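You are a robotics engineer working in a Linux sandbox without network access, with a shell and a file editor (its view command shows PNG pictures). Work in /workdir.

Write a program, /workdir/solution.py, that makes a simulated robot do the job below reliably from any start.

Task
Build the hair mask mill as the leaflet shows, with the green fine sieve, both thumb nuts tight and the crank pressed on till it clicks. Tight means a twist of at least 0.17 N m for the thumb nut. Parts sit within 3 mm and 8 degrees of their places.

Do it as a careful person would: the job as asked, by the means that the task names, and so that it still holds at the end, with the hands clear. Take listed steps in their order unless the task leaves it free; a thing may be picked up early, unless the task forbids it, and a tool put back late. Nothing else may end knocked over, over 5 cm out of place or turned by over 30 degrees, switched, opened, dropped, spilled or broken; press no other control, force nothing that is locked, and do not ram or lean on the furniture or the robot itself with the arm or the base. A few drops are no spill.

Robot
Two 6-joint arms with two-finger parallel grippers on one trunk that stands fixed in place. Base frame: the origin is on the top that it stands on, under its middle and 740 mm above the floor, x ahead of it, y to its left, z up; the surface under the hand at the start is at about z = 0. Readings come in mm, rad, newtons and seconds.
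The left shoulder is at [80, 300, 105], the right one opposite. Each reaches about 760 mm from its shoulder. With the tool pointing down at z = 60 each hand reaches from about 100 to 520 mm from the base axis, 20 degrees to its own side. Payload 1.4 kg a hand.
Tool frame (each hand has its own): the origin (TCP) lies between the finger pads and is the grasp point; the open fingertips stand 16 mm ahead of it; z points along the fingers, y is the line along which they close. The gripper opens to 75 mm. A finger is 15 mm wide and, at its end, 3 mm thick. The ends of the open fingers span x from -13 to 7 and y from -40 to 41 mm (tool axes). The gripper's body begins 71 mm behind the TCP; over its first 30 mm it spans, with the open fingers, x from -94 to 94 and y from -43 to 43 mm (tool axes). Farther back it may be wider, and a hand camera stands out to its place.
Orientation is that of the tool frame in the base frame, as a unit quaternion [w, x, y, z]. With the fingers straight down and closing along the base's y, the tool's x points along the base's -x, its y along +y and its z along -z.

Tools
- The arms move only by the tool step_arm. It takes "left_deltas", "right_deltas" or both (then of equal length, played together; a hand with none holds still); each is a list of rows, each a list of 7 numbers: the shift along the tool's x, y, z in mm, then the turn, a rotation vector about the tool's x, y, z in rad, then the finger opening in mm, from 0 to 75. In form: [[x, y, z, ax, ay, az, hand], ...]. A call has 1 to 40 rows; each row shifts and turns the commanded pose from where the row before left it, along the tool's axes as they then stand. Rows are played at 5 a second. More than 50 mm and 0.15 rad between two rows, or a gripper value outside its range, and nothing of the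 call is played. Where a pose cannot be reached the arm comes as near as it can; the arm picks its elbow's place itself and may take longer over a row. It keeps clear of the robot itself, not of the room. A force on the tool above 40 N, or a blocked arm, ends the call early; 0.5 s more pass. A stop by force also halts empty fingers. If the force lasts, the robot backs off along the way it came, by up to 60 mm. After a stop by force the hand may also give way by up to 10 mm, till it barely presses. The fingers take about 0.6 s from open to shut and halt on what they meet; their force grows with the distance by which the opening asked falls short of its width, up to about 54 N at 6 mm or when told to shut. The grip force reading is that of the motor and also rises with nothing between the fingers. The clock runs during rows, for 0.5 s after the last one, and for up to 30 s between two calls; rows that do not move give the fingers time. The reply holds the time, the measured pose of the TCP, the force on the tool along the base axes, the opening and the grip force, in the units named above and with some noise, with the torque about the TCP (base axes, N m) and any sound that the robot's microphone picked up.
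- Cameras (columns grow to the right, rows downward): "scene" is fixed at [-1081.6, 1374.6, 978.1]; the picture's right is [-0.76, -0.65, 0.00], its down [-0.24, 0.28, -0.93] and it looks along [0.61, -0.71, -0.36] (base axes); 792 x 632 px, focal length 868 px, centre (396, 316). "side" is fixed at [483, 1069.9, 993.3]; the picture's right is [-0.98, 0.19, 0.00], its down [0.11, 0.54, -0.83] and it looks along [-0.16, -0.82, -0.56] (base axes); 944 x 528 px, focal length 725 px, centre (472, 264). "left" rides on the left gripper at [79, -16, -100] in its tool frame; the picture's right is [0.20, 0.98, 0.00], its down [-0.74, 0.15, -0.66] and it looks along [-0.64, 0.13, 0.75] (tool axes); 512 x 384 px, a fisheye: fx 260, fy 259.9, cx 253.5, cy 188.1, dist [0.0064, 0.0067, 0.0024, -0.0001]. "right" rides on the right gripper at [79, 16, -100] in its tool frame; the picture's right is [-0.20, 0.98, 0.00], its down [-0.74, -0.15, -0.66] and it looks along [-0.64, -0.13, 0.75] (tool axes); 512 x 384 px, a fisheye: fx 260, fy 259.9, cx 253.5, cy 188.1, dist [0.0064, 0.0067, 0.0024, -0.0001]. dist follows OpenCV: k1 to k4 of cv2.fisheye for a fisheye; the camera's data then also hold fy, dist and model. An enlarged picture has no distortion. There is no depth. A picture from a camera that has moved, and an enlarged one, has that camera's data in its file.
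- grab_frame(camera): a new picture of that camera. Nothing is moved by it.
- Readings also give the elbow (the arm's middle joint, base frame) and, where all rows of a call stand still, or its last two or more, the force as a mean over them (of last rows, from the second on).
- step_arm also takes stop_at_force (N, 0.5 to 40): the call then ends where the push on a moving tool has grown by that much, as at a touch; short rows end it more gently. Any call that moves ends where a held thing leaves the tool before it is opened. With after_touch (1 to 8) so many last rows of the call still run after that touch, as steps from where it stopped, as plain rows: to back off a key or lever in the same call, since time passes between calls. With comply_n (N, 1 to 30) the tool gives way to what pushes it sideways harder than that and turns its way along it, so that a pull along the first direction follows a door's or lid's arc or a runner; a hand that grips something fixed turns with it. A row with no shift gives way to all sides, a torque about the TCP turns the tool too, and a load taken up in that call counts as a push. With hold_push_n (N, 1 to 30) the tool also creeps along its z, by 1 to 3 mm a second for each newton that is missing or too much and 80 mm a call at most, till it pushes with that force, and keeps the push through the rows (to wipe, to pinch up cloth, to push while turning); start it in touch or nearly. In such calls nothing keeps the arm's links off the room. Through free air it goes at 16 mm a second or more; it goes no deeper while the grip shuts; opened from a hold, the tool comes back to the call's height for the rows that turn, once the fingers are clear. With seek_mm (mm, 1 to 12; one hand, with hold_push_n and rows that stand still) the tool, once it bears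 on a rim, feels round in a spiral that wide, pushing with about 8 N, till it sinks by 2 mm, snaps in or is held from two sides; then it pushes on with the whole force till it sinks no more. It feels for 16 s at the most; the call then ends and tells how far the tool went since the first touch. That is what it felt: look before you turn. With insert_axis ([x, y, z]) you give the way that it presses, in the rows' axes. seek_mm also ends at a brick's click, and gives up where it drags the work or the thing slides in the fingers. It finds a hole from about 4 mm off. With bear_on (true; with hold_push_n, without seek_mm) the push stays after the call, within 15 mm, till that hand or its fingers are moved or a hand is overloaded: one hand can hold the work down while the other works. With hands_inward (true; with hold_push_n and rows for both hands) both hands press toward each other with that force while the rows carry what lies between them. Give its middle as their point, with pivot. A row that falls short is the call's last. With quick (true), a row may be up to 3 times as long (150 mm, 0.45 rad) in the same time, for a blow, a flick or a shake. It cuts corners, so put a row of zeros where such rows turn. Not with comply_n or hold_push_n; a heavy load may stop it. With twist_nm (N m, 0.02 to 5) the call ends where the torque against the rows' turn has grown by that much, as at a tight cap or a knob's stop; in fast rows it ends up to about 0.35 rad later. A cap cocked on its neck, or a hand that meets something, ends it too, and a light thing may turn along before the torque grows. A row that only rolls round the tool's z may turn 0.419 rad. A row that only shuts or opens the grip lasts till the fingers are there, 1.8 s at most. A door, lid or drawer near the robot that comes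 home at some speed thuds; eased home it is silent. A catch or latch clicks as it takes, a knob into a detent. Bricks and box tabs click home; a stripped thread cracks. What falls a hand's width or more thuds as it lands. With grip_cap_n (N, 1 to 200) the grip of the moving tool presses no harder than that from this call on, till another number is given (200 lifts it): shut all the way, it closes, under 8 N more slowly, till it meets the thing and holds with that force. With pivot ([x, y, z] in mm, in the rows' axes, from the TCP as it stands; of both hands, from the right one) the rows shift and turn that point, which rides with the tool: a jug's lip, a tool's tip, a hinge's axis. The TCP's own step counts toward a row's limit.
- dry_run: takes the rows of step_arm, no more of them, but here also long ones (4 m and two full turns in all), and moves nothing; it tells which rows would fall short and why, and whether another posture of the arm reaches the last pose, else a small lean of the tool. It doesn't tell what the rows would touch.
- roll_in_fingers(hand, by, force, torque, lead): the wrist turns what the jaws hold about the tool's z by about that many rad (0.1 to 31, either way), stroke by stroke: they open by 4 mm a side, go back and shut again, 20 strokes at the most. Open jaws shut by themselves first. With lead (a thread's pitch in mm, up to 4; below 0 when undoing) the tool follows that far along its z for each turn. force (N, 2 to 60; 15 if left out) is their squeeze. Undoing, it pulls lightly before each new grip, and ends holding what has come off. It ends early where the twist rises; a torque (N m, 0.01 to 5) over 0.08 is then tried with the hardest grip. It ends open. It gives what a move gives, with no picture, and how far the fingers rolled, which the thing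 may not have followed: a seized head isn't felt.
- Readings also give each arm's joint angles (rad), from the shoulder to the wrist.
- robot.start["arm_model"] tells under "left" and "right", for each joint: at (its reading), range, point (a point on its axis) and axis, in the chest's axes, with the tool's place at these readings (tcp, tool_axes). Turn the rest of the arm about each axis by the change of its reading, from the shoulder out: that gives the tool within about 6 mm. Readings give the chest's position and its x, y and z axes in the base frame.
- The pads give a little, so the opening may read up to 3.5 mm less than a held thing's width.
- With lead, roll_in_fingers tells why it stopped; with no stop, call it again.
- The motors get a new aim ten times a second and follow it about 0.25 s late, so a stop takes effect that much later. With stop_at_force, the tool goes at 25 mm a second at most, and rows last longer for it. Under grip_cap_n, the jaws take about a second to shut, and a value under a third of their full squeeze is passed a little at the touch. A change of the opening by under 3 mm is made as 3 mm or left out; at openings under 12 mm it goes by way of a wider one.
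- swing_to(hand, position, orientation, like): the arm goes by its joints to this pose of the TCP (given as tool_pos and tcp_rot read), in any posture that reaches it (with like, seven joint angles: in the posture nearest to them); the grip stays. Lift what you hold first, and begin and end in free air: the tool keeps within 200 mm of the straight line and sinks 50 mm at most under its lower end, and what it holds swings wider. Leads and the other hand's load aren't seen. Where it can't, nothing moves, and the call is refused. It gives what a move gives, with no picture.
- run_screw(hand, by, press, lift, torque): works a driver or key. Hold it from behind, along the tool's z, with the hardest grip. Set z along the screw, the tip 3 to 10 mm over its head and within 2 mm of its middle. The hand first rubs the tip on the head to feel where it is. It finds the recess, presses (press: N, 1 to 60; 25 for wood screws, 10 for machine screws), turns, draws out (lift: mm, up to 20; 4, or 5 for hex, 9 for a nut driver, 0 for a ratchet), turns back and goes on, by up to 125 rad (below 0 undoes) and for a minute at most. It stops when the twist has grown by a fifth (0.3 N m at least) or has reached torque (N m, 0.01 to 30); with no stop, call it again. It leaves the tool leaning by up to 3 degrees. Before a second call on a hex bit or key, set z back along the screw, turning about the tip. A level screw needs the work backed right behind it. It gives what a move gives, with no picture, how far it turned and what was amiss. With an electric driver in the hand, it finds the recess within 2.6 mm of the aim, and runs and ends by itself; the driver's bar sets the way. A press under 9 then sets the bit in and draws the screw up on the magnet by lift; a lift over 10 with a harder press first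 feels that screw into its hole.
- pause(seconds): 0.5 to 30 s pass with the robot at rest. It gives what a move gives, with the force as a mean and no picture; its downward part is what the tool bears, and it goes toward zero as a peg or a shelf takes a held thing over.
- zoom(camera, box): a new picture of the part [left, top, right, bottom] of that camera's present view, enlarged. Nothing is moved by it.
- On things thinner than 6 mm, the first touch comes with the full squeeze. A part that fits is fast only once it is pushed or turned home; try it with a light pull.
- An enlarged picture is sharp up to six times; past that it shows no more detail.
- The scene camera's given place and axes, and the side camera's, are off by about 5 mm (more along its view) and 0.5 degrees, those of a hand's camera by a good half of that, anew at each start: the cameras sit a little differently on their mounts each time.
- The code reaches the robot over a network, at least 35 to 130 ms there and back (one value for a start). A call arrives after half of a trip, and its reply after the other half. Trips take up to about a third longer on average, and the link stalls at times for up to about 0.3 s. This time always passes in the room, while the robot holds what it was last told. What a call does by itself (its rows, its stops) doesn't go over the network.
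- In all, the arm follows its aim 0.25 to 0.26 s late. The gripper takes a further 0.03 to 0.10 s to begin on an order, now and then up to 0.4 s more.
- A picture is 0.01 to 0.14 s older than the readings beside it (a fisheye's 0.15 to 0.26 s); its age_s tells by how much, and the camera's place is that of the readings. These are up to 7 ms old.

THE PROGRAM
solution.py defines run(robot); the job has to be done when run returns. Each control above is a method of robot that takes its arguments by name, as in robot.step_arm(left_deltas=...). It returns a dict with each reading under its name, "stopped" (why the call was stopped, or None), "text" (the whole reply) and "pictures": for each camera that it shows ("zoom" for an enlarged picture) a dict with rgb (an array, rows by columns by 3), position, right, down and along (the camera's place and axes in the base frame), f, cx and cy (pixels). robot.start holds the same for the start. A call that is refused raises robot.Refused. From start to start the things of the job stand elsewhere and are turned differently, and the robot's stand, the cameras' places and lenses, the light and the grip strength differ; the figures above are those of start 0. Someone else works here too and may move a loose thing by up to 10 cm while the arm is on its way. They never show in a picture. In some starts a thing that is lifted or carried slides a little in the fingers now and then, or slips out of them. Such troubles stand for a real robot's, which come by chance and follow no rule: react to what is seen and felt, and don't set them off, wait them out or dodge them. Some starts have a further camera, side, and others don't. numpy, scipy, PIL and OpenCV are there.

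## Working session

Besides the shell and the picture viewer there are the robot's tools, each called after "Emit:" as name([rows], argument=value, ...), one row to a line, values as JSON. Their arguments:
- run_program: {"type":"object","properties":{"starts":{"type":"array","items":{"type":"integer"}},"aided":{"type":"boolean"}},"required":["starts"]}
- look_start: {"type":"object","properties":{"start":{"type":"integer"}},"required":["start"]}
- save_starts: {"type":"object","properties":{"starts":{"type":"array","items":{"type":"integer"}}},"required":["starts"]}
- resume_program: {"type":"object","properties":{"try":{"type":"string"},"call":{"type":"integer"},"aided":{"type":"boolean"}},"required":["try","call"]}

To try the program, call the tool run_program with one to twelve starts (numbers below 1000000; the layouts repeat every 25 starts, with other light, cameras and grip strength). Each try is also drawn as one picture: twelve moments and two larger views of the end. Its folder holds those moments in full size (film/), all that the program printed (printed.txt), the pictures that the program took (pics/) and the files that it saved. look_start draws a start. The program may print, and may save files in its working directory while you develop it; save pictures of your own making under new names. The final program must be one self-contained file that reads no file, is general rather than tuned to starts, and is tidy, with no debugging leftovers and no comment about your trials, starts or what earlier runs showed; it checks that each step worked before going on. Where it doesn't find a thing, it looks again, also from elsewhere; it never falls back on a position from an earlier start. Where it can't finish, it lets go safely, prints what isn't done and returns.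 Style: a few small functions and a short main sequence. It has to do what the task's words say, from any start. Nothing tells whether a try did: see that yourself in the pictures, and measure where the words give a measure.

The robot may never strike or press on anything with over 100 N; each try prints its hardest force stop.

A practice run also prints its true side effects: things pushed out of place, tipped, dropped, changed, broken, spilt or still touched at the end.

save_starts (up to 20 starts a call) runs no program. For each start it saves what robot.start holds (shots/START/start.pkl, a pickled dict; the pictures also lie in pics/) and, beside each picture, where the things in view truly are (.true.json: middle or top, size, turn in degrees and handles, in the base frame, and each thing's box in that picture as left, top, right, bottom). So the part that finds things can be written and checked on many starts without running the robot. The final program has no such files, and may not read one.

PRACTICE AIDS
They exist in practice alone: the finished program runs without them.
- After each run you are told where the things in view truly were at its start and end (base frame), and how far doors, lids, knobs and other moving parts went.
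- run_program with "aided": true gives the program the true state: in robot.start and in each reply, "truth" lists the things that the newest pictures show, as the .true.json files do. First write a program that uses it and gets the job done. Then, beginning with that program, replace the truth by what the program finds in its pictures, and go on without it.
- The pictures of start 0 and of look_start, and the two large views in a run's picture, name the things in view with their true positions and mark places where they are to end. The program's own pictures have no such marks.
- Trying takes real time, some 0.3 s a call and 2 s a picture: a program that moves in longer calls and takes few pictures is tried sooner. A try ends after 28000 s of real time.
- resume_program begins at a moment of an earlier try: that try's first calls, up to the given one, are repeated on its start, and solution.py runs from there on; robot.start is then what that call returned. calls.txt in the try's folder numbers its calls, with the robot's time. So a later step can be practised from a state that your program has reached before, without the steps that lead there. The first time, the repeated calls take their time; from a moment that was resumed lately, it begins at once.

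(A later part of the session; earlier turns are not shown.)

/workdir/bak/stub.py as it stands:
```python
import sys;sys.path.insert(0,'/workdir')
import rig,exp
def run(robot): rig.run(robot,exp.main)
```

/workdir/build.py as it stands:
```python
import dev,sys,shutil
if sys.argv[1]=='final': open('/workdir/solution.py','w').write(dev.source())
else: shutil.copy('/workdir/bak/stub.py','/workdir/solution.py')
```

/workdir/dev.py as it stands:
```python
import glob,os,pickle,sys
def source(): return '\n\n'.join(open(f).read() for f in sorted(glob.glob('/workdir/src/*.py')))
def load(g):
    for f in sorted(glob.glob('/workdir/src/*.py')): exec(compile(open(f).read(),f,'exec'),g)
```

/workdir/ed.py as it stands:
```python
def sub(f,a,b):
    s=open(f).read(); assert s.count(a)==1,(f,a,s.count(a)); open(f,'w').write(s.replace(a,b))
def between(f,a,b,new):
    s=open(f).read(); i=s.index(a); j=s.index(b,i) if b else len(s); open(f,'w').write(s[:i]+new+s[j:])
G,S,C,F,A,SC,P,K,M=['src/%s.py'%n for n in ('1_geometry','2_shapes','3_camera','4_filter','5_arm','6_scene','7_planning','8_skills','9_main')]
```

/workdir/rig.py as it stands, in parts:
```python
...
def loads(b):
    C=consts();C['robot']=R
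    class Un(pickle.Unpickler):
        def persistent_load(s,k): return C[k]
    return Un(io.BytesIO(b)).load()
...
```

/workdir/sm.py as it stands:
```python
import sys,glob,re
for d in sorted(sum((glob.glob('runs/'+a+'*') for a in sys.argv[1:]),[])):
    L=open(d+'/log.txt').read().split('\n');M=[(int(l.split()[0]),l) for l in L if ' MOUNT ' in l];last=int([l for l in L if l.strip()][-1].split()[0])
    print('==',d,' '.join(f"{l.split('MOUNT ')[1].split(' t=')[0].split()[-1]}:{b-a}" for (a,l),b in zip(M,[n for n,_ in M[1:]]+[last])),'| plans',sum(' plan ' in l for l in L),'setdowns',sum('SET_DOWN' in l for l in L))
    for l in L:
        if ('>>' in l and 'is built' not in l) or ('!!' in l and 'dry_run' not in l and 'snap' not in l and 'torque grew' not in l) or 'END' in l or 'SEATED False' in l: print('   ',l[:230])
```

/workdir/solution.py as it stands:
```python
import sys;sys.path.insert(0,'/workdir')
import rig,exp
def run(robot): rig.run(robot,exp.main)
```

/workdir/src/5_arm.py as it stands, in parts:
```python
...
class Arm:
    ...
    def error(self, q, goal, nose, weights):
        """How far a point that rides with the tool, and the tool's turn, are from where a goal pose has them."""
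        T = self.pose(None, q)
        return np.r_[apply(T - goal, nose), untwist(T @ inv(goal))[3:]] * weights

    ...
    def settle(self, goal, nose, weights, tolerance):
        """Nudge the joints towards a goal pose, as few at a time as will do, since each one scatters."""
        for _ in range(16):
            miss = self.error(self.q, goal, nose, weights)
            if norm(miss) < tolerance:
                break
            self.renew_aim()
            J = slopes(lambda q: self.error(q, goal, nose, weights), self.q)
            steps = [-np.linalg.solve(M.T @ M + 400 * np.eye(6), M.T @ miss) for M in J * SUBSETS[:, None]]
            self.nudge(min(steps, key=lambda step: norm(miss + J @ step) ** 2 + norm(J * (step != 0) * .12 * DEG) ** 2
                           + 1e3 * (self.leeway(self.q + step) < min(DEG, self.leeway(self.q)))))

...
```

```bash
cd /workdir && n=$(grep -n "5.29 -> 7.24" runs/037_start204/log.txt | cut -d: -f1); sed -n "$((n-22)),$((n+25))p" runs/037_start204/log.txt | cut -c1-230; ./r - <<'E'
import json,numpy as np
np.set_printoptions(precision=2,suppress=True,linewidth=250)
L=[json.loads(l) for l in open('runs/037_start204/nudges.txt')]
for i,(name,step,got,kick,lag,d) in list(enumerate(L))[-26:]:
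    print(i,name[0],'step',np.array(step),'got',np.array(got),'k',np.array(kick)[:,1:4].ravel(),'lag',np.array(lag)[:,1:4].ravel())
E
```

```text
 751    obs paddle True [0.34] 242 move [ 0.1 -0.  -0.1] [ 0.  -0.   0.1] 0.1s
 751    obs bridge bar True [0.73] 280 move [-0.  -0.1  0.1] [-0.  0. -0.] 0.1s
 751    obs thumb nut True [0.61] 73 move [ 0.  -0.1 -0. ] [ 0.  -0.   0.1] 0.0s
 751    obs thumb nut True [0.59] 73 move [-0. -0.  0.] [ 0. -0.  0.] 0.0s
 751    obs spacer ring True [0.54] 206 move [ 0.7  0.  -1.2] [-0.3 -0.3  0.2] 0.1s
 751   SEATED True
 751   rel spacer ring [ 0.2  0.7  0.1 -0.3 -0.3 -0. ] true [331.0, -1.0, 134.0] y-74.0 t0
 751 MOUNT crank t=1079 cpu=153 ([333.0, 2.0, 116.0], 149.0) ([331.0, -2.0, 70.0], -90.0)
 751  plan crank left z[-0.09 -0.66 -0.74] y[-0.99  0.13  0.  ] at [474. -59.  10.] c7.7 -> left z[ 0.   -0.5  -0.87] y[ 1.  0. -0.] at [389. 175.   3.] c0.2 0.9s
 752  route 3 0.1s
 753  follow right [ 0.  -0.6  1.4  1.4  0.   0. ] err [-0.6 -1.1  0.2 -0.2  0.5 -0.3] F [1.0, 3.4, 3.5] T [0.01, -0.05, -0.12]
 755  PICK crank true [468.0, -36.0, 10.0] y173.0 t90
 756   route 3 0.2s
 757   follow left [-0.42  0.68  1.52  0.65 -0.71 -1.93] err [-0.2 -0.3  1.2 -0.5  0.3 -0.3] F [-3.6, 2.5, 2.1] T [0.14, -0.02, -0.02]
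 759    obs crank True [0.63] 168 move [-0.7  0.5 -0.4] [ 0.  -1.7 -0. ] 0.1s
 759    obs crank True [0.53] 168 move [-0.  -0.   0.1] [ 0. -0.  0.] 0.1s
 759   find crank True [473. -61.  10.] true [468.0, -36.0, 10.0] y173.0 t90 0.9s
 760   follow left [-0.42  0.72  1.55  0.58 -0.71 -1.93] err [ 0.  -0.  -0.4  0.5  0.2  0.2] F [-0.7, 0.8, 3.4] T [0.14, 0.1, 0.07]
 762   obs crank True [0.61] 336 move [ 0.1 -0.3  0.2] [-0.  -0.1  0. ] 0.1s
 763   follow left [-0.42  0.73  1.55  0.56 -0.71 -1.93] err [ 0.2 -0.4 -0.6  1.2  0.2  0. ] F [1.2, 1.7, 7.1] T [0.8, -0.2, 0.33]
 765    anchor left [ 0.1 -0.  -0.   0.  -0.   0. ] 
 780    anchor left [ 0.  0. -0. -0.  0.  0.] 
 781   settle 5.29 -> 7.24 in 18
 783   grip 0 -> 19.0 32.9
 784   follow left [-0.42  0.69  1.5   0.64 -0.7  -1.93] err [ 0.1  0.9  0.2 -0.4  0.1  0.1] F [2.0, 0.1, -3.9] T [0.0, -0.09, 0.0]
 786   obs crank True [0.56] 304 move [ 0.4 -0.   0.5] [ 0.2 -2.2 -0.3] 0.1s
 786  SET_DOWN crank true [470.0, -38.0, 21.0] y170.0 t90
 787   route 3 1.6s
 789    anchor left [ 0.   0.   0.   0.2 -0.1  0.4] 
 789   follow left [-0.2   0.4   1.58  1.03 -0.53  1.34] err [ 0.1  0.3  0.2  0.6 -0.3  0. ] F [-2.2, -1.6, 0.5] T [-0.09, -0.04, 0.06]
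 791   obs crank True [0.58] 304 move [-0.  -0.   0.2] [ 0.1 -0.2  0.1] 0.1s
 792   follow left [-0.2   0.42  1.65  0.94 -0.53  1.34] err [-0.1  0.2 -0.5  0.5 -0.1 -0.2] F [0.4, -0.3, 4.4] T [0.07, 0.19, -0.02]
 794   grip 38 -> 38.0 0.0
 795   follow left [-0.2   0.4   1.55  1.06 -0.54  1.34] err [-0.   0.4  0.1 -0.1  0.  -0. ] F [-1.8, 0.1, -3.9] T [0.0, -0.1, -0.01]
 795  plan crank left z[ 0.34  0.   -0.94] y[-0.  1.  0.] at [389. 174.   0.] c0.3 -> left z[-0.   -0.34 -0.94] y[ 1. -0.  0.] at [323.  -3. 139.] c1.8 0.1s
 797  PICK crank true [416.0, 177.0, 19.0] y3.0 t0
 798   route 3 0.7s
 799   follow left [-0.38  0.17  1.86  0.75  0.12 -0.35] err [ 0.3 -0.2  0.4 -0.2 -0.2  0.2] F [7.5, -1.4, 1.9] T [-0.04, 0.11, -0.08]
 801    obs crank True [0.62] 142 move [0.7 0.8 1.1] [ 0. -0.  3.] 0.1s
 801    obs crank True [0.33] 142 move [ 0.  -0.1  0. ] [ 0.   0.  -0.2] 0.0s
 801   find crank True [390. 174.   0.] true [416.0, 177.0, 19.0] y3.0 t0 1.0s
 803    anchor left [-0.   0.2  0.  -0.1  0.  -0.1] 
 803   follow left [-0.38  0.22  1.96  0.59  0.13 -0.39] err [ 0.1  0.2 -0.1 -0.  -0.1  0.1] F [0.6, 1.6, 2.8] T [-0.03, 0.08, -0.11]
 805   obs crank True [0.51] 336 move [ 0.3 -1.6 -0.6] [0.1 0.2 0. ] 0.1s
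 806   follow left [-0.38  0.23  1.98  0.57  0.13 -0.4 ] err [ 0.1 -0.1 -0.  -0.2 -0.1  0.2] F [-0.7, 0.7, 3.5] T [0.0, 0.1, -0.09]
 806   settle 1.03 -> 1.03 in 0
 808   grip 0 -> 19.4 33.3
 809   follow left [-0.38  0.2   1.93  0.64  0.13 -0.39] err [-0.  -0.   0.3 -0.3  0.   0. ] F [0.0, 0.3, -5.3] T [-0.03, -0.04, 0.0]
52 r step [-0.   -0.48 -0.   -0.    0.34 -0.  ] got [ 0.01 -0.69 -0.01 -0.02  0.17  0.03] k [0.45 0.15 0.15 0.42 0.13 0.15] lag [-1.39 -0.92 -0.69  0.83  0.76  0.64]
53 r step [-0.    0.2  -0.   -0.    0.22 -0.2 ] got [-0.07  0.02  0.03  0.    0.31 -0.33] k [0.32 0.15 0.15 0.42 0.13 0.15] lag [-1.39 -0.92 -0.69  0.83  0.76  0.64]
54 r step [-0.    0.24 -0.   -0.   -0.29 -0.  ] got [ 0.14  0.11 -0.02  0.03 -0.29 -0.06] k [0.32 0.15 0.15 0.53 0.13 0.15] lag [-1.39 -0.92 -0.69  0.83  0.76  0.64]
55 r step [-0.    0.17 -0.   -0.   -0.21 -0.  ] got [-0.02  0.01  0.02 -0.   -0.2   0.04] k [0.32 0.15 0.15 0.61 0.13 0.15] lag [-1.39 -0.92 -0.69  0.83  0.76  0.64]
56 l step [-0.    0.99 -0.   -0.58 -1.09  0.45] got [ 0.14  0.08 -0.13  0.   -0.84  0.42] k [ 0.82  0.1   0.15  0.91 -0.28  0.15] lag [-0.86 -1.11 -0.79  1.46  0.85  0.71]
57 l step [-0.    1.17 -0.   -0.56 -0.81  0.33] got [ 0.21  0.13  0.   -0.12 -0.93  0.34] k [ 0.82  0.1   0.39  1.15 -0.28  0.15] lag [-0.86 -1.11 -0.79  1.46  0.85  0.71]
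58 l step [-0.93 -0.   -0.    0.25  3.05 -0.56] got [-0.46 -0.17 -0.12  0.2   1.62 -0.42] k [ 0.82  0.1   0.63  1.2  -0.28  0.15] lag [-0.86 -1.11 -0.79  1.46  0.85  0.71]
59 l step [-0.    0.98 -0.   -0.32 -0.66  0.24] got [ 0.2   0.08  0.03 -0.1  -0.26  0.02] k [ 0.82  0.1   0.63  1.2  -0.28  0.18] lag [-0.86 -1.11 -0.79  1.46  0.85  0.71]
60 l step [-0.    1.16 -0.   -0.45 -1.2   0.4 ] got [ 0.23  0.14 -0.04 -0.03 -1.25  0.4 ] k [ 0.82  0.1   0.76  1.2  -0.28  0.18] lag [-0.86 -1.11 -0.79  1.46  0.85  0.71]
61 l step [-0.9  -0.   -0.    0.35  2.96 -0.5 ] got [-0.5  -0.18 -0.09  0.15  1.8  -0.41] k [ 0.82  0.1   1.    1.2  -0.28  0.18] lag [-0.86 -1.11 -0.79  1.46  0.85  0.71]
62 l step [-0.    0.83 -0.   -0.   -0.6  -0.  ] got [ 0.28  0.16 -0.1   0.01 -0.7  -0.04] k [ 0.82  0.1   1.    1.2  -0.28  0.3 ] lag [-0.86 -1.11 -0.79  1.46  0.85  0.71]
63 l step [-0.    1.13 -0.   -0.29 -1.07  0.53] got [ 0.29  0.32 -0.34  0.01 -1.19  0.63] k [ 0.82  0.1   1.    1.2  -0.28  0.3 ] lag [-0.86 -1.11 -0.79  1.46  0.85  0.71]
64 l step [-0.91 -0.   -0.    0.81  2.85 -0.34] got [-0.55 -0.07 -0.39  0.56  1.9  -0.3 ] k [ 0.82  0.1   1.18  1.2  -0.28  0.3 ] lag [-0.86 -1.11 -0.79  1.46  0.85  0.71]
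65 l step [-0.   -0.    1.76 -1.87 -0.62 -0.41] got [ 0.35 -0.28  0.88 -1.38 -0.99 -0.87] k [ 0.82  0.1   1.18  1.2  -0.28  0.45] lag [-0.86 -1.11 -0.79  1.46  0.85  0.71]
66 l step [-0.    1.27 -0.   -0.   -1.21  1.44] got [ 0.29  0.21 -0.02  0.06 -1.42  0.79] k [ 0.82  0.1   1.2   1.2  -0.04  0.45] lag [-0.86 -1.11 -0.79  1.46  0.85  0.71]
67 l step [-0.94 -0.   -0.    0.95  3.12 -0.2 ] got [-0.63 -0.13 -0.44  0.77  2.41 -0.08] k [ 0.82  0.1   1.2   1.2  -0.04  0.45] lag [-0.86 -1.11 -0.79  1.46  0.85  0.71]
68 l step [-0.   -0.    1.79 -1.9  -0.64 -0.47] got [ 0.23 -0.44  1.01 -1.5  -0.58 -0.76] k [ 0.82  0.1   1.2   1.2  -0.04  0.56] lag [-0.86 -1.11 -0.79  1.46  0.85  0.71]
69 l step [-0.    1.18 -0.    0.3  -1.11  0.68] got [ 0.19  0.51 -0.7   0.87 -0.98  0.66] k [0.82 0.1  1.2  1.2  0.2  0.56] lag [-0.86 -1.11 -0.79  1.46  0.85  0.71]
70 l step [-0.82 -0.   -0.    1.05  2.67 -0.  ] got [-0.62 -0.14 -0.29  0.62  2.27  0.01] k [0.82 0.1  1.2  1.2  0.2  0.32] lag [-0.86 -1.11 -0.79  1.46  0.85  0.71]
71 l step [-0.   -0.    1.37 -1.22 -0.55 -0.4 ] got [ 0.2  -0.03  0.18 -0.39 -0.73 -0.23] k [0.82 0.1  1.2  1.2  0.2  0.56] lag [-0.86 -1.11 -0.79  1.46  0.85  0.71]
72 l step [-0.   -0.47  0.27 -0.    0.39 -0.  ] got [-0.12 -1.3   0.98  0.01  1.37 -0.01] k [0.82 0.1  1.2  1.2  0.44 0.56] lag [-1.52 -1.23 -0.81  1.03  0.82  0.78]
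73 l step [-0.    0.8  -0.66 -0.   -0.76 -0.  ] got [-0.09  1.73 -0.41  0.04 -0.38 -0.04] k [0.58 0.1  1.2  1.2  0.2  0.56] lag [-1.52 -1.23 -0.81  1.03  0.82  0.78]
74 l step [-0.   -0.8  -0.37 -0.   -0.   -0.77] got [ 0.   -1.27 -0.52 -0.03  0.01 -0.45] k [0.58 0.25 1.2  0.96 0.2  0.56] lag [-1.52 -1.23 -0.81  1.03  0.82  0.78]
75 l step [-0.   0.5 -0.  -0.  -0.  -0.9] got [ 0.1   1.21  0.03  0.01  0.01 -0.71] k [0.34 0.16 1.2  0.96 0.2  0.56] lag [-1.52 -1.23 -0.81  1.03  0.82  0.78]
76 l step [-0.   -0.71  0.18 -0.   -0.36  0.38] got [ 0.07 -0.53 -0.02  0.01 -0.27  0.83] k [0.34 0.16 1.2  0.72 0.2  0.56] lag [-1.52 -1.23 -0.81  1.03  0.82  0.78]
77 l step [-0.   -0.   -0.   -0.   -0.   -1.41] got [-0.14  0.01  0.02 -0.02  0.1  -1.38] k [0.46 0.16 1.2  0.72 0.32 0.56] lag [-1.52 -1.23 -0.81  1.03  0.82  0.78]
```

```bash
cd /workdir && cat > /tmp/e.py <<'E'
from ed import *
sub(A,'''        for _ in range(16):
            miss = self.error(self.q, goal, nose, weights)
            if norm(miss) < tolerance:
                break
''','''        misses, kick = [], self.kick.copy()
        while len(misses) < 16:
            miss = self.error(self.q, goal, nose, weights)
            misses.append(norm(miss))
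            if misses[-1] < tolerance:
                break
            if len(misses) > 3 and min(misses[-3:]) > max(.8 * misses[0], 2 * tolerance):
                self.kick = kick  # the hand touches something, so these nudges say nothing about the friction
                break
''')
E
./r /tmp/e.py; echo '{"skip":1,"keep":0}' > cfg.json; ./r build.py stub; ./r -c "import rig"
```

```text
(no output)
```

Emit:
run_program(starts=[207,208,210,211,214,217], aided=true)

```text
start 207: the program ran to its end; ended at 788 s after 669 calls; force stops 0; side effects: none; picture: runs/038_start207/film.png
truly, at the start (base frame, mm): catch cup middle [157.0, 3.0, 29.0], turned -150.0 degrees; mill hopper middle [461.0, -352.0, 23.0], turned -83.0 degrees; fine sieve middle [227.0, -303.0, 13.0], turned -98.0 degrees; mill paddle middle [349.0, -429.0, 36.0], turned -53.0 degrees; bridge bar middle [453.0, 62.0, 5.0], turned -132.0 degrees; spacer ring middle [281.0, -371.0, 5.0], turned -90.0 degrees; thumb nut middle [355.0, 133.0, 7.0], turned -7.0 degrees; thumb nut middle [427.0, 216.0, 7.0], turned 64.0 degrees; crank middle [449.0, -78.0, 10.0], turned -91.0 degrees; thumb screw middle [396.0, 298.0, 16.0], turned -90.0 degrees; yellow comb row middle [411.0, 361.0, 21.0], turned -90.0 degrees; red comb row middle [411.0, 397.0, 21.0], turned -90.0 degrees; blue comb row middle [411.0, 433.0, 21.0], turned -90.0 degrees; brush back middle [291.0, 412.0, 16.0], turned -90.0 degrees; green comb row middle [411.0, 469.0, 21.0], turned -90.0 degrees; coarse sieve middle [266.0, -152.0, 13.0], turned -90.0 degrees
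truly, at the end (base frame, mm): catch cup middle [331.0, -2.0, 43.0], turned -156.0 degrees; mill hopper middle [332.0, -3.0, 97.0], turned 90.0 degrees; fine sieve middle [332.0, -3.0, 90.0], turned -16.0 degrees; mill paddle middle [334.0, -6.0, 116.0], turned 33.0 degrees; bridge bar middle [332.0, -3.0, 125.0], turned 90.0 degrees; spacer ring middle [332.0, -3.0, 135.0], turned -66.0 degrees; thumb nut middle [331.0, 58.0, 143.0], turned 61.0 degrees; thumb nut middle [331.0, -62.0, 143.0], turned 20.0 degrees; crank middle [332.0, -20.0, 159.0], turned -91.0 degrees; brush back middle [291.0, 412.0, 16.0], turned -90.0 degrees; thumb screw middle [396.0, 298.0, 16.0], turned -90.0 degrees; coarse sieve middle [266.0, -152.0, 13.0], turned -90.0 degrees; yellow comb row middle [411.0, 361.0, 21.0], turned -90.0 degrees; red comb row middle [411.0, 397.0, 21.0], turned -90.0 degrees; blue comb row middle [411.0, 433.0, 21.0], turned -90.0 degrees; green comb row middle [411.0, 469.0, 21.0], turned -90.0 degrees
 669 >> The mill is built.
 669 calls 669 pics 250 t 788 wall 1470 cpu 140

start 208: the program ran to its end; ended at 654 s after 479 calls; force stops 0; side effects: none; picture: runs/038_start208/film.png
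truly, at the start (base frame, mm): catch cup middle [483.0, -397.0, 29.0], turned 73.0 degrees; mill hopper middle [406.0, -207.0, 23.0], turned -71.0 degrees; fine sieve middle [326.0, -430.0, 13.0], turned -76.0 degrees; mill paddle middle [179.0, -416.0, 36.0], turned 25.0 degrees; bridge bar middle [191.0, 23.0, 5.0], turned -104.0 degrees; spacer ring middle [182.0, -272.0, 5.0], turned -152.0 degrees; thumb nut middle [480.0, 90.0, 7.0], turned -139.0 degrees; thumb nut middle [462.0, -69.0, 7.0], turned 150.0 degrees; crank middle [471.0, 171.0, 10.0], turned 137.0 degrees; thumb screw middle [396.0, 298.0, 16.0], turned -90.0 degrees; yellow comb row middle [411.0, 361.0, 21.0], turned -90.0 degrees; red comb row middle [411.0, 397.0, 21.0], turned -90.0 degrees; blue comb row middle [411.0, 433.0, 21.0], turned -90.0 degrees; brush back middle [291.0, 412.0, 16.0], turned -90.0 degrees; green comb row middle [411.0, 469.0, 21.0], turned -90.0 degrees; coarse sieve middle [266.0, -152.0, 13.0], turned -90.0 degrees
truly, at the end (base frame, mm): catch cup middle [331.0, -2.0, 43.0], turned 137.0 degrees; mill hopper middle [332.0, -3.0, 97.0], turned -90.0 degrees; fine sieve middle [332.0, -4.0, 90.0], turned 40.0 degrees; mill paddle middle [334.0, -1.0, 116.0], turned 148.0 degrees; bridge bar middle [331.0, -3.0, 125.0], turned -90.0 degrees; spacer ring middle [331.0, -4.0, 135.0], turned -69.0 degrees; thumb nut middle [331.0, 58.0, 143.0], turned -25.0 degrees; thumb nut middle [331.0, -62.0, 143.0], turned 120.0 degrees; crank middle [332.0, -21.0, 159.0], turned -90.0 degrees; brush back middle [291.0, 412.0, 16.0], turned -90.0 degrees; thumb screw middle [396.0, 298.0, 16.0], turned -90.0 degrees; coarse sieve middle [266.0, -152.0, 13.0], turned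 -90.0 degrees; yellow comb row middle [411.0, 361.0, 21.0], turned -90.0 degrees; red comb row middle [411.0, 397.0, 21.0], turned -90.0 degrees; blue comb row middle [411.0, 433.0, 21.0], turned -90.0 degrees; green comb row middle [411.0, 469.0, 21.0], turned -90.0 degrees
 479 >> The mill is built.
 479 calls 479 pics 178 t 654 wall 1191 cpu 110

start 210: the program ran to its end; ended at 637 s after 483 calls; force stops 0; side effects: none; picture: runs/038_start210/film.png
truly, at the start (base frame, mm): catch cup middle [478.0, -407.0, 29.0], turned -52.0 degrees; mill hopper middle [350.0, -268.0, 23.0], turned -19.0 degrees; fine sieve middle [204.0, 63.0, 13.0], turned 107.0 degrees; mill paddle middle [491.0, -222.0, 36.0], turned 84.0 degrees; bridge bar middle [460.0, -84.0, 5.0], turned -61.0 degrees; spacer ring middle [172.0, -241.0, 5.0], turned 121.0 degrees; thumb nut middle [404.0, 153.0, 7.0], turned 63.0 degrees; thumb nut middle [226.0, 189.0, 7.0], turned 146.0 degrees; crank middle [477.0, 86.0, 10.0], turned 108.0 degrees; thumb screw middle [396.0, 298.0, 16.0], turned -90.0 degrees; yellow comb row middle [411.0, 361.0, 21.0], turned -90.0 degrees; red comb row middle [411.0, 397.0, 21.0], turned -90.0 degrees; blue comb row middle [411.0, 433.0, 21.0], turned -90.0 degrees; brush back middle [291.0, 412.0, 16.0], turned -90.0 degrees; green comb row middle [411.0, 469.0, 21.0], turned -90.0 degrees; coarse sieve middle [266.0, -152.0, 13.0], turned -90.0 degrees
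truly, at the end (base frame, mm): catch cup middle [331.0, -1.0, 43.0], turned 1.0 degrees; mill hopper middle [330.0, -2.0, 97.0], turned 90.0 degrees; fine sieve middle [331.0, -3.0, 90.0], turned 75.0 degrees; mill paddle middle [333.0, 0.0, 116.0], turned 150.0 degrees; bridge bar middle [332.0, -3.0, 125.0], turned -90.0 degrees; spacer ring middle [331.0, -3.0, 135.0], turned -67.0 degrees; thumb nut middle [331.0, -62.0, 143.0], turned 8.0 degrees; thumb nut middle [331.0, 58.0, 143.0], turned 109.0 degrees; crank middle [331.0, -20.0, 159.0], turned -91.0 degrees; brush back middle [291.0, 412.0, 16.0], turned -90.0 degrees; thumb screw middle [396.0, 298.0, 16.0], turned -90.0 degrees; coarse sieve middle [266.0, -152.0, 13.0], turned -90.0 degrees; yellow comb row middle [411.0, 361.0, 21.0], turned -90.0 degrees; red comb row middle [411.0, 397.0, 21.0], turned -90.0 degrees; blue comb row middle [411.0, 433.0, 21.0], turned -90.0 degrees; green comb row middle [411.0, 469.0, 21.0], turned -90.0 degrees
 483 >> The mill is built.
 483 calls 483 pics 184 t 637 wall 1146 cpu 110

start 211: the program ran to its end; ended at 813 s after 669 calls; force stops 0; side effects: none; picture: runs/038_start211/film.png
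truly, at the start (base frame, mm): catch cup middle [425.0, -405.0, 29.0], turned -35.0 degrees; mill hopper middle [205.0, -86.0, 23.0], turned 88.0 degrees; fine sieve middle [302.0, 90.0, 13.0], turned 179.0 degrees; mill paddle middle [199.0, -392.0, 36.0], turned -10.0 degrees; bridge bar middle [435.0, -44.0, 5.0], turned 98.0 degrees; spacer ring middle [410.0, -277.0, 5.0], turned 99.0 degrees; thumb nut middle [355.0, -266.0, 7.0], turned 165.0 degrees; thumb nut middle [390.0, 123.0, 7.0], turned 164.0 degrees; crank middle [545.0, 79.0, 10.0], turned -119.0 degrees; red comb row middle [411.0, 297.0, 21.0], turned -90.0 degrees; yellow comb row middle [411.0, 261.0, 21.0], turned -90.0 degrees; blue comb row middle [411.0, 333.0, 21.0], turned -90.0 degrees; green comb row middle [411.0, 369.0, 21.0], turned -90.0 degrees; thumb screw middle [396.0, 198.0, 16.0], turned -90.0 degrees; brush back middle [291.0, 312.0, 16.0], turned -90.0 degrees; coarse sieve middle [266.0, -252.0, 13.0], turned -90.0 degrees
truly, at the end (base frame, mm): catch cup middle [330.0, -102.0, 43.0], turned 56.0 degrees; mill hopper middle [331.0, -102.0, 97.0], turned 90.0 degrees; fine sieve middle [331.0, -102.0, 90.0], turned 149.0 degrees; mill paddle middle [331.0, -106.0, 116.0], turned 17.0 degrees; bridge bar middle [331.0, -103.0, 125.0], turned 90.0 degrees; spacer ring middle [331.0, -103.0, 135.0], turned 97.0 degrees; thumb nut middle [331.0, -162.0, 143.0], turned 180.0 degrees; thumb nut middle [331.0, -42.0, 143.0], turned 135.0 degrees; crank middle [331.0, -120.0, 159.0], turned -91.0 degrees; coarse sieve middle [266.0, -252.0, 13.0], turned -90.0 degrees; brush back middle [291.0, 312.0, 16.0], turned -90.0 degrees; thumb screw middle [396.0, 198.0, 16.0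], turned -90.0 degrees; red comb row middle [411.0, 297.0, 21.0], turned -90.0 degrees; blue comb row middle [411.0, 333.0, 21.0], turned -90.0 degrees; yellow comb row middle [411.0, 261.0, 21.0], turned -90.0 degrees; green comb row middle [411.0, 369.0, 21.0], turned -90.0 degrees
 669 >> The mill is built.
 669 calls 669 pics 256 t 813 wall 1518 cpu 153

start 214: the program ran to its end; ended at 645 s after 526 calls; force stops 0; side effects: none; picture: runs/038_start214/film.png
truly, at the start (base frame, mm): catch cup middle [216.0, -153.0, 29.0], turned 93.0 degrees; mill hopper middle [367.0, -453.0, 23.0], turned 11.0 degrees; fine sieve middle [456.0, -284.0, 13.0], turned 86.0 degrees; mill paddle middle [65.0, -418.0, 36.0], turned 119.0 degrees; bridge bar middle [145.0, 9.0, 5.0], turned -23.0 degrees; spacer ring middle [388.0, -551.0, 5.0], turned -28.0 degrees; thumb nut middle [529.0, -5.0, 7.0], turned 134.0 degrees; thumb nut middle [448.0, 30.0, 7.0], turned -102.0 degrees; crank middle [459.0, -69.0, 10.0], turned 109.0 degrees; green comb row middle [411.0, 269.0, 21.0], turned -90.0 degrees; blue comb row middle [411.0, 233.0, 21.0], turned -90.0 degrees; red comb row middle [411.0, 197.0, 21.0], turned -90.0 degrees; mill stand middle [331.0, -202.0, 70.0], turned -90.0 degrees; brush frame middle [423.0, 403.0, 4.0], turned 2.0 degrees; brush back middle [291.0, 212.0, 16.0], turned -90.0 degrees; yellow comb row middle [411.0, 161.0, 21.0], turned -90.0 degrees
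truly, at the end (base frame, mm): catch cup middle [330.0, -203.0, 43.0], turned 131.0 degrees; mill hopper middle [331.0, -202.0, 97.0], turned -90.0 degrees; fine sieve middle [330.0, -202.0, 90.0], turned 80.0 degrees; mill paddle middle [333.0, -200.0, 116.0], turned 149.0 degrees; bridge bar middle [330.0, -202.0, 125.0], turned -90.0 degrees; spacer ring middle [330.0, -203.0, 135.0], turned 8.0 degrees; thumb nut middle [331.0, -142.0, 143.0], turned 88.0 degrees; thumb nut middle [331.0, -262.0, 143.0], turned -140.0 degrees; crank middle [331.0, -220.0, 159.0], turned -90.0 degrees; coarse sieve middle [266.0, -352.0, 13.0], turned -90.0 degrees; brush back middle [291.0, 212.0, 16.0], turned -90.0 degrees; mill stand middle [331.0, -202.0, 70.0], turned -90.0 degrees; brush cushion middle [283.0, 403.0, 6.0], turned -5.0 degrees; green comb row middle [411.0, 269.0, 21.0], turned -90.0 degrees; blue comb row middle [411.0, 233.0, 21.0], turned -90.0 degrees; red comb row middle [411.0, 197.0, 21.0], turned -90.0 degrees
 348  >> Trying again: the thumb nut is not where it was.
 526 >> The mill is built.
 526 calls 526 pics 190 t 645 wall 1207 cpu 150

start 217: the program ran to its end; ended at 604 s after 492 calls; force stops 0; side effects: none; picture: runs/038_start217/film.png
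truly, at the start (base frame, mm): catch cup middle [180.0, -46.0, 29.0], turned 88.0 degrees; mill hopper middle [335.0, -387.0, 23.0], turned 154.0 degrees; fine sieve middle [428.0, -255.0, 13.0], turned 154.0 degrees; mill paddle middle [175.0, -422.0, 36.0], turned -89.0 degrees; bridge bar middle [405.0, 110.0, 5.0], turned -135.0 degrees; spacer ring middle [455.0, -529.0, 5.0], turned -68.0 degrees; thumb nut middle [189.0, 31.0, 7.0], turned 108.0 degrees; thumb nut middle [501.0, -170.0, 7.0], turned 2.0 degrees; crank middle [199.0, 105.0, 10.0], turned -135.0 degrees; red comb row middle [411.0, 297.0, 21.0], turned -90.0 degrees; yellow comb row middle [411.0, 261.0, 21.0], turned -90.0 degrees; blue comb row middle [411.0, 333.0, 21.0], turned -90.0 degrees; green comb row middle [411.0, 369.0, 21.0], turned -90.0 degrees; thumb screw middle [396.0, 198.0, 16.0], turned -90.0 degrees; brush back middle [291.0, 312.0, 16.0], turned -90.0 degrees; coarse sieve middle [266.0, -252.0, 13.0], turned -90.0 degrees
truly, at the end (base frame, mm): catch cup middle [331.0, -101.0, 43.0], turned 96.0 degrees; mill hopper middle [331.0, -103.0, 97.0], turned -90.0 degrees; fine sieve middle [331.0, -102.0, 90.0], turned 179.0 degrees; mill paddle middle [333.0, -105.0, 116.0], turned 31.0 degrees; bridge bar middle [332.0, -102.0, 125.0], turned -90.0 degrees; spacer ring middle [332.0, -102.0, 135.0], turned 23.0 degrees; thumb nut middle [331.0, -162.0, 143.0], turned 67.0 degrees; thumb nut middle [331.0, -42.0, 143.0], turned 13.0 degrees; crank middle [332.0, -119.0, 159.0], turned -90.0 degrees; coarse sieve middle [266.0, -252.0, 13.0], turned -90.0 degrees; brush back middle [291.0, 312.0, 16.0], turned -90.0 degrees; mill stand middle [331.0, -102.0, 70.0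], turned -90.0 degrees; thumb screw middle [396.0, 198.0, 16.0], turned -90.0 degrees; red comb row middle [411.0, 297.0, 21.0], turned -90.0 degrees; blue comb row middle [411.0, 333.0, 21.0], turned -90.0 degrees; yellow comb row middle [411.0, 261.0, 21.0], turned -90.0 degrees
 492 >> The mill is built.
 492 calls 492 pics 184 t 604 wall 1114 cpu 106
```

```bash
cd /workdir && ./r sm.py 038; for d in runs/038*; do echo $d;  grep settle $d/log.txt | awk '{printf "%s>%s/%s ", $3,$5,$7}'; echo; done
```

```text
== runs/038_start207 cup:36 hopper:48 sieve:38 paddle:44 bar:90 nut:139 nut:86 ring:41 crank:103 | plans 12 setdowns 3
== runs/038_start208 cup:43 hopper:43 sieve:34 paddle:43 bar:49 nut:42 nut:45 ring:39 crank:97 | plans 11 setdowns 2
== runs/038_start210 cup:41 hopper:46 sieve:33 paddle:33 bar:60 nut:42 nut:41 ring:42 crank:101 | plans 12 setdowns 2
== runs/038_start211 cup:40 hopper:34 sieve:37 paddle:48 bar:209 nut:109 nut:39 ring:37 crank:72 | plans 10 setdowns 1
== runs/038_start214 cup:33 hopper:40 sieve:38 paddle:103 bar:43 nut:41 nut:52 ring:37 crank:95 | plans 33 setdowns 3
     348  >> Trying again: the thumb nut is not where it was.
== runs/038_start217 cup:35 hopper:38 sieve:33 paddle:62 bar:47 nut:59 nut:37 ring:40 crank:97 | plans 11 setdowns 2
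runs/038_start207
0.42>0.42/0 0.74>0.74/0 2.36>1.03/1 1.78>0.39/10 1.33>1.33/0 2.35>1.19/2 0.97>0.97/0 2.37>0.44/4 0.93>0.51/1 1.25>1.25/0 0.74>0.74/0 2.54>0.73/7 1.05>0.68/3 0.82>0.82/0 0.94>1.58/5 1.26>1.05/3 0.79>1.38/3 1.52>1.25/3 1.02>1.32/4 1.25>0.59/17 1.13>0.43/4 2.11>0.27/3 0.99>0.37/3 0.76>0.44/2 0.89>0.21/3 2.36>0.28/4 2.67>1.30/1 1.53>2.18/7 1.72>0.39/5 1.35>0.41/1 1.26>1.53/7 1.96>3.39/10 1.49>0.43/2 0.90>0.90/0 1.69>0.66/2 3.30>0.94/1 1.74>1.12/1 1.01>1.01/0 1.14>0.74/3 1.33>0.26/1 
runs/038_start208
8.30>1.04/6 1.67>0.56/2 1.11>1.11/0 1.05>0.55/7 0.88>0.88/0 3.45>1.41/4 2.56>0.57/3 0.89>0.89/0 2.93>0.57/6 1.09>1.09/0 1.77>0.39/4 1.40>1.40/0 1.09>0.43/9 1.45>1.45/0 1.75>0.64/1 1.57>0.30/1 1.73>0.52/2 2.30>0.55/1 1.37>0.53/3 
runs/038_start210
9.01>0.30/4 2.08>0.89/2 1.16>1.16/0 1.50>0.37/7 1.17>0.53/1 4.13>1.40/1 1.46>1.46/0 5.49>1.08/2 3.23>0.77/6 1.29>0.64/1 1.49>0.76/1 1.07>1.07/0 1.94>0.36/8 1.23>1.23/0 2.35>0.35/4 1.27>0.21/1 0.43>0.43/0 2.76>0.69/1 2.03>1.29/1 1.23>1.23/0 2.02>1.39/2 1.98>0.62/3 
runs/038_start211
2.73>0.31/5 2.54>0.33/1 2.12>1.40/1 1.04>1.04/0 2.18>0.81/2 0.63>0.63/0 1.25>2.06/3 2.02>0.47/6 1.90>1.01/1 2.65>0.63/16 1.41>0.29/1 1.45>1.81/4 1.91>0.58/9 1.74>0.73/1 2.88>0.58/3 1.20>0.79/1 1.45>0.31/1 2.78>0.32/2 2.97>0.51/6 1.78>0.67/2 1.46>0.74/5 1.50>0.78/4 2.07>0.46/2 1.20>0.51/12 1.55>0.56/1 0.55>0.55/0 1.16>1.16/0 0.69>0.46/6 1.04>0.36/11 2.24>0.49/9 0.99>0.50/3 2.70>0.63/17 0.95>0.95/0 0.66>0.39/3 1.01>1.01/0 2.32>0.51/2 0.36>0.36/0 1.29>1.29/0 2.28>0.39/2 
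runs/038_start214
0.37>0.37/0 0.55>0.55/0 1.01>0.46/4 1.85>1.34/2 2.35>1.05/2 0.90>0.90/0 0.89>0.89/0 0.87>0.38/2 0.81>0.81/0 2.16>0.47/1 1.76>1.13/4 1.08>0.49/5 1.42>1.42/0 1.39>0.35/6 0.76>0.33/1 0.92>0.92/0 2.26>0.49/3 1.10>1.10/0 1.82>0.90/1 1.45>1.45/0 0.98>0.44/2 
runs/038_start217
0.72>0.72/0 2.79>0.51/1 0.70>0.70/0 1.11>0.33/3 0.61>0.61/0 3.74>0.59/1 0.96>3.49/9 1.06>0.33/9 1.04>0.42/2 1.60>1.35/5 1.53>0.67/1 0.93>0.93/0 1.16>0.41/6 0.76>0.75/17 1.11>1.11/0 1.35>0.47/4 0.69>0.69/0 2.04>0.44/5 1.07>1.07/0 1.18>1.18/0 0.53>0.53/0 1.19>0.77/1 
```

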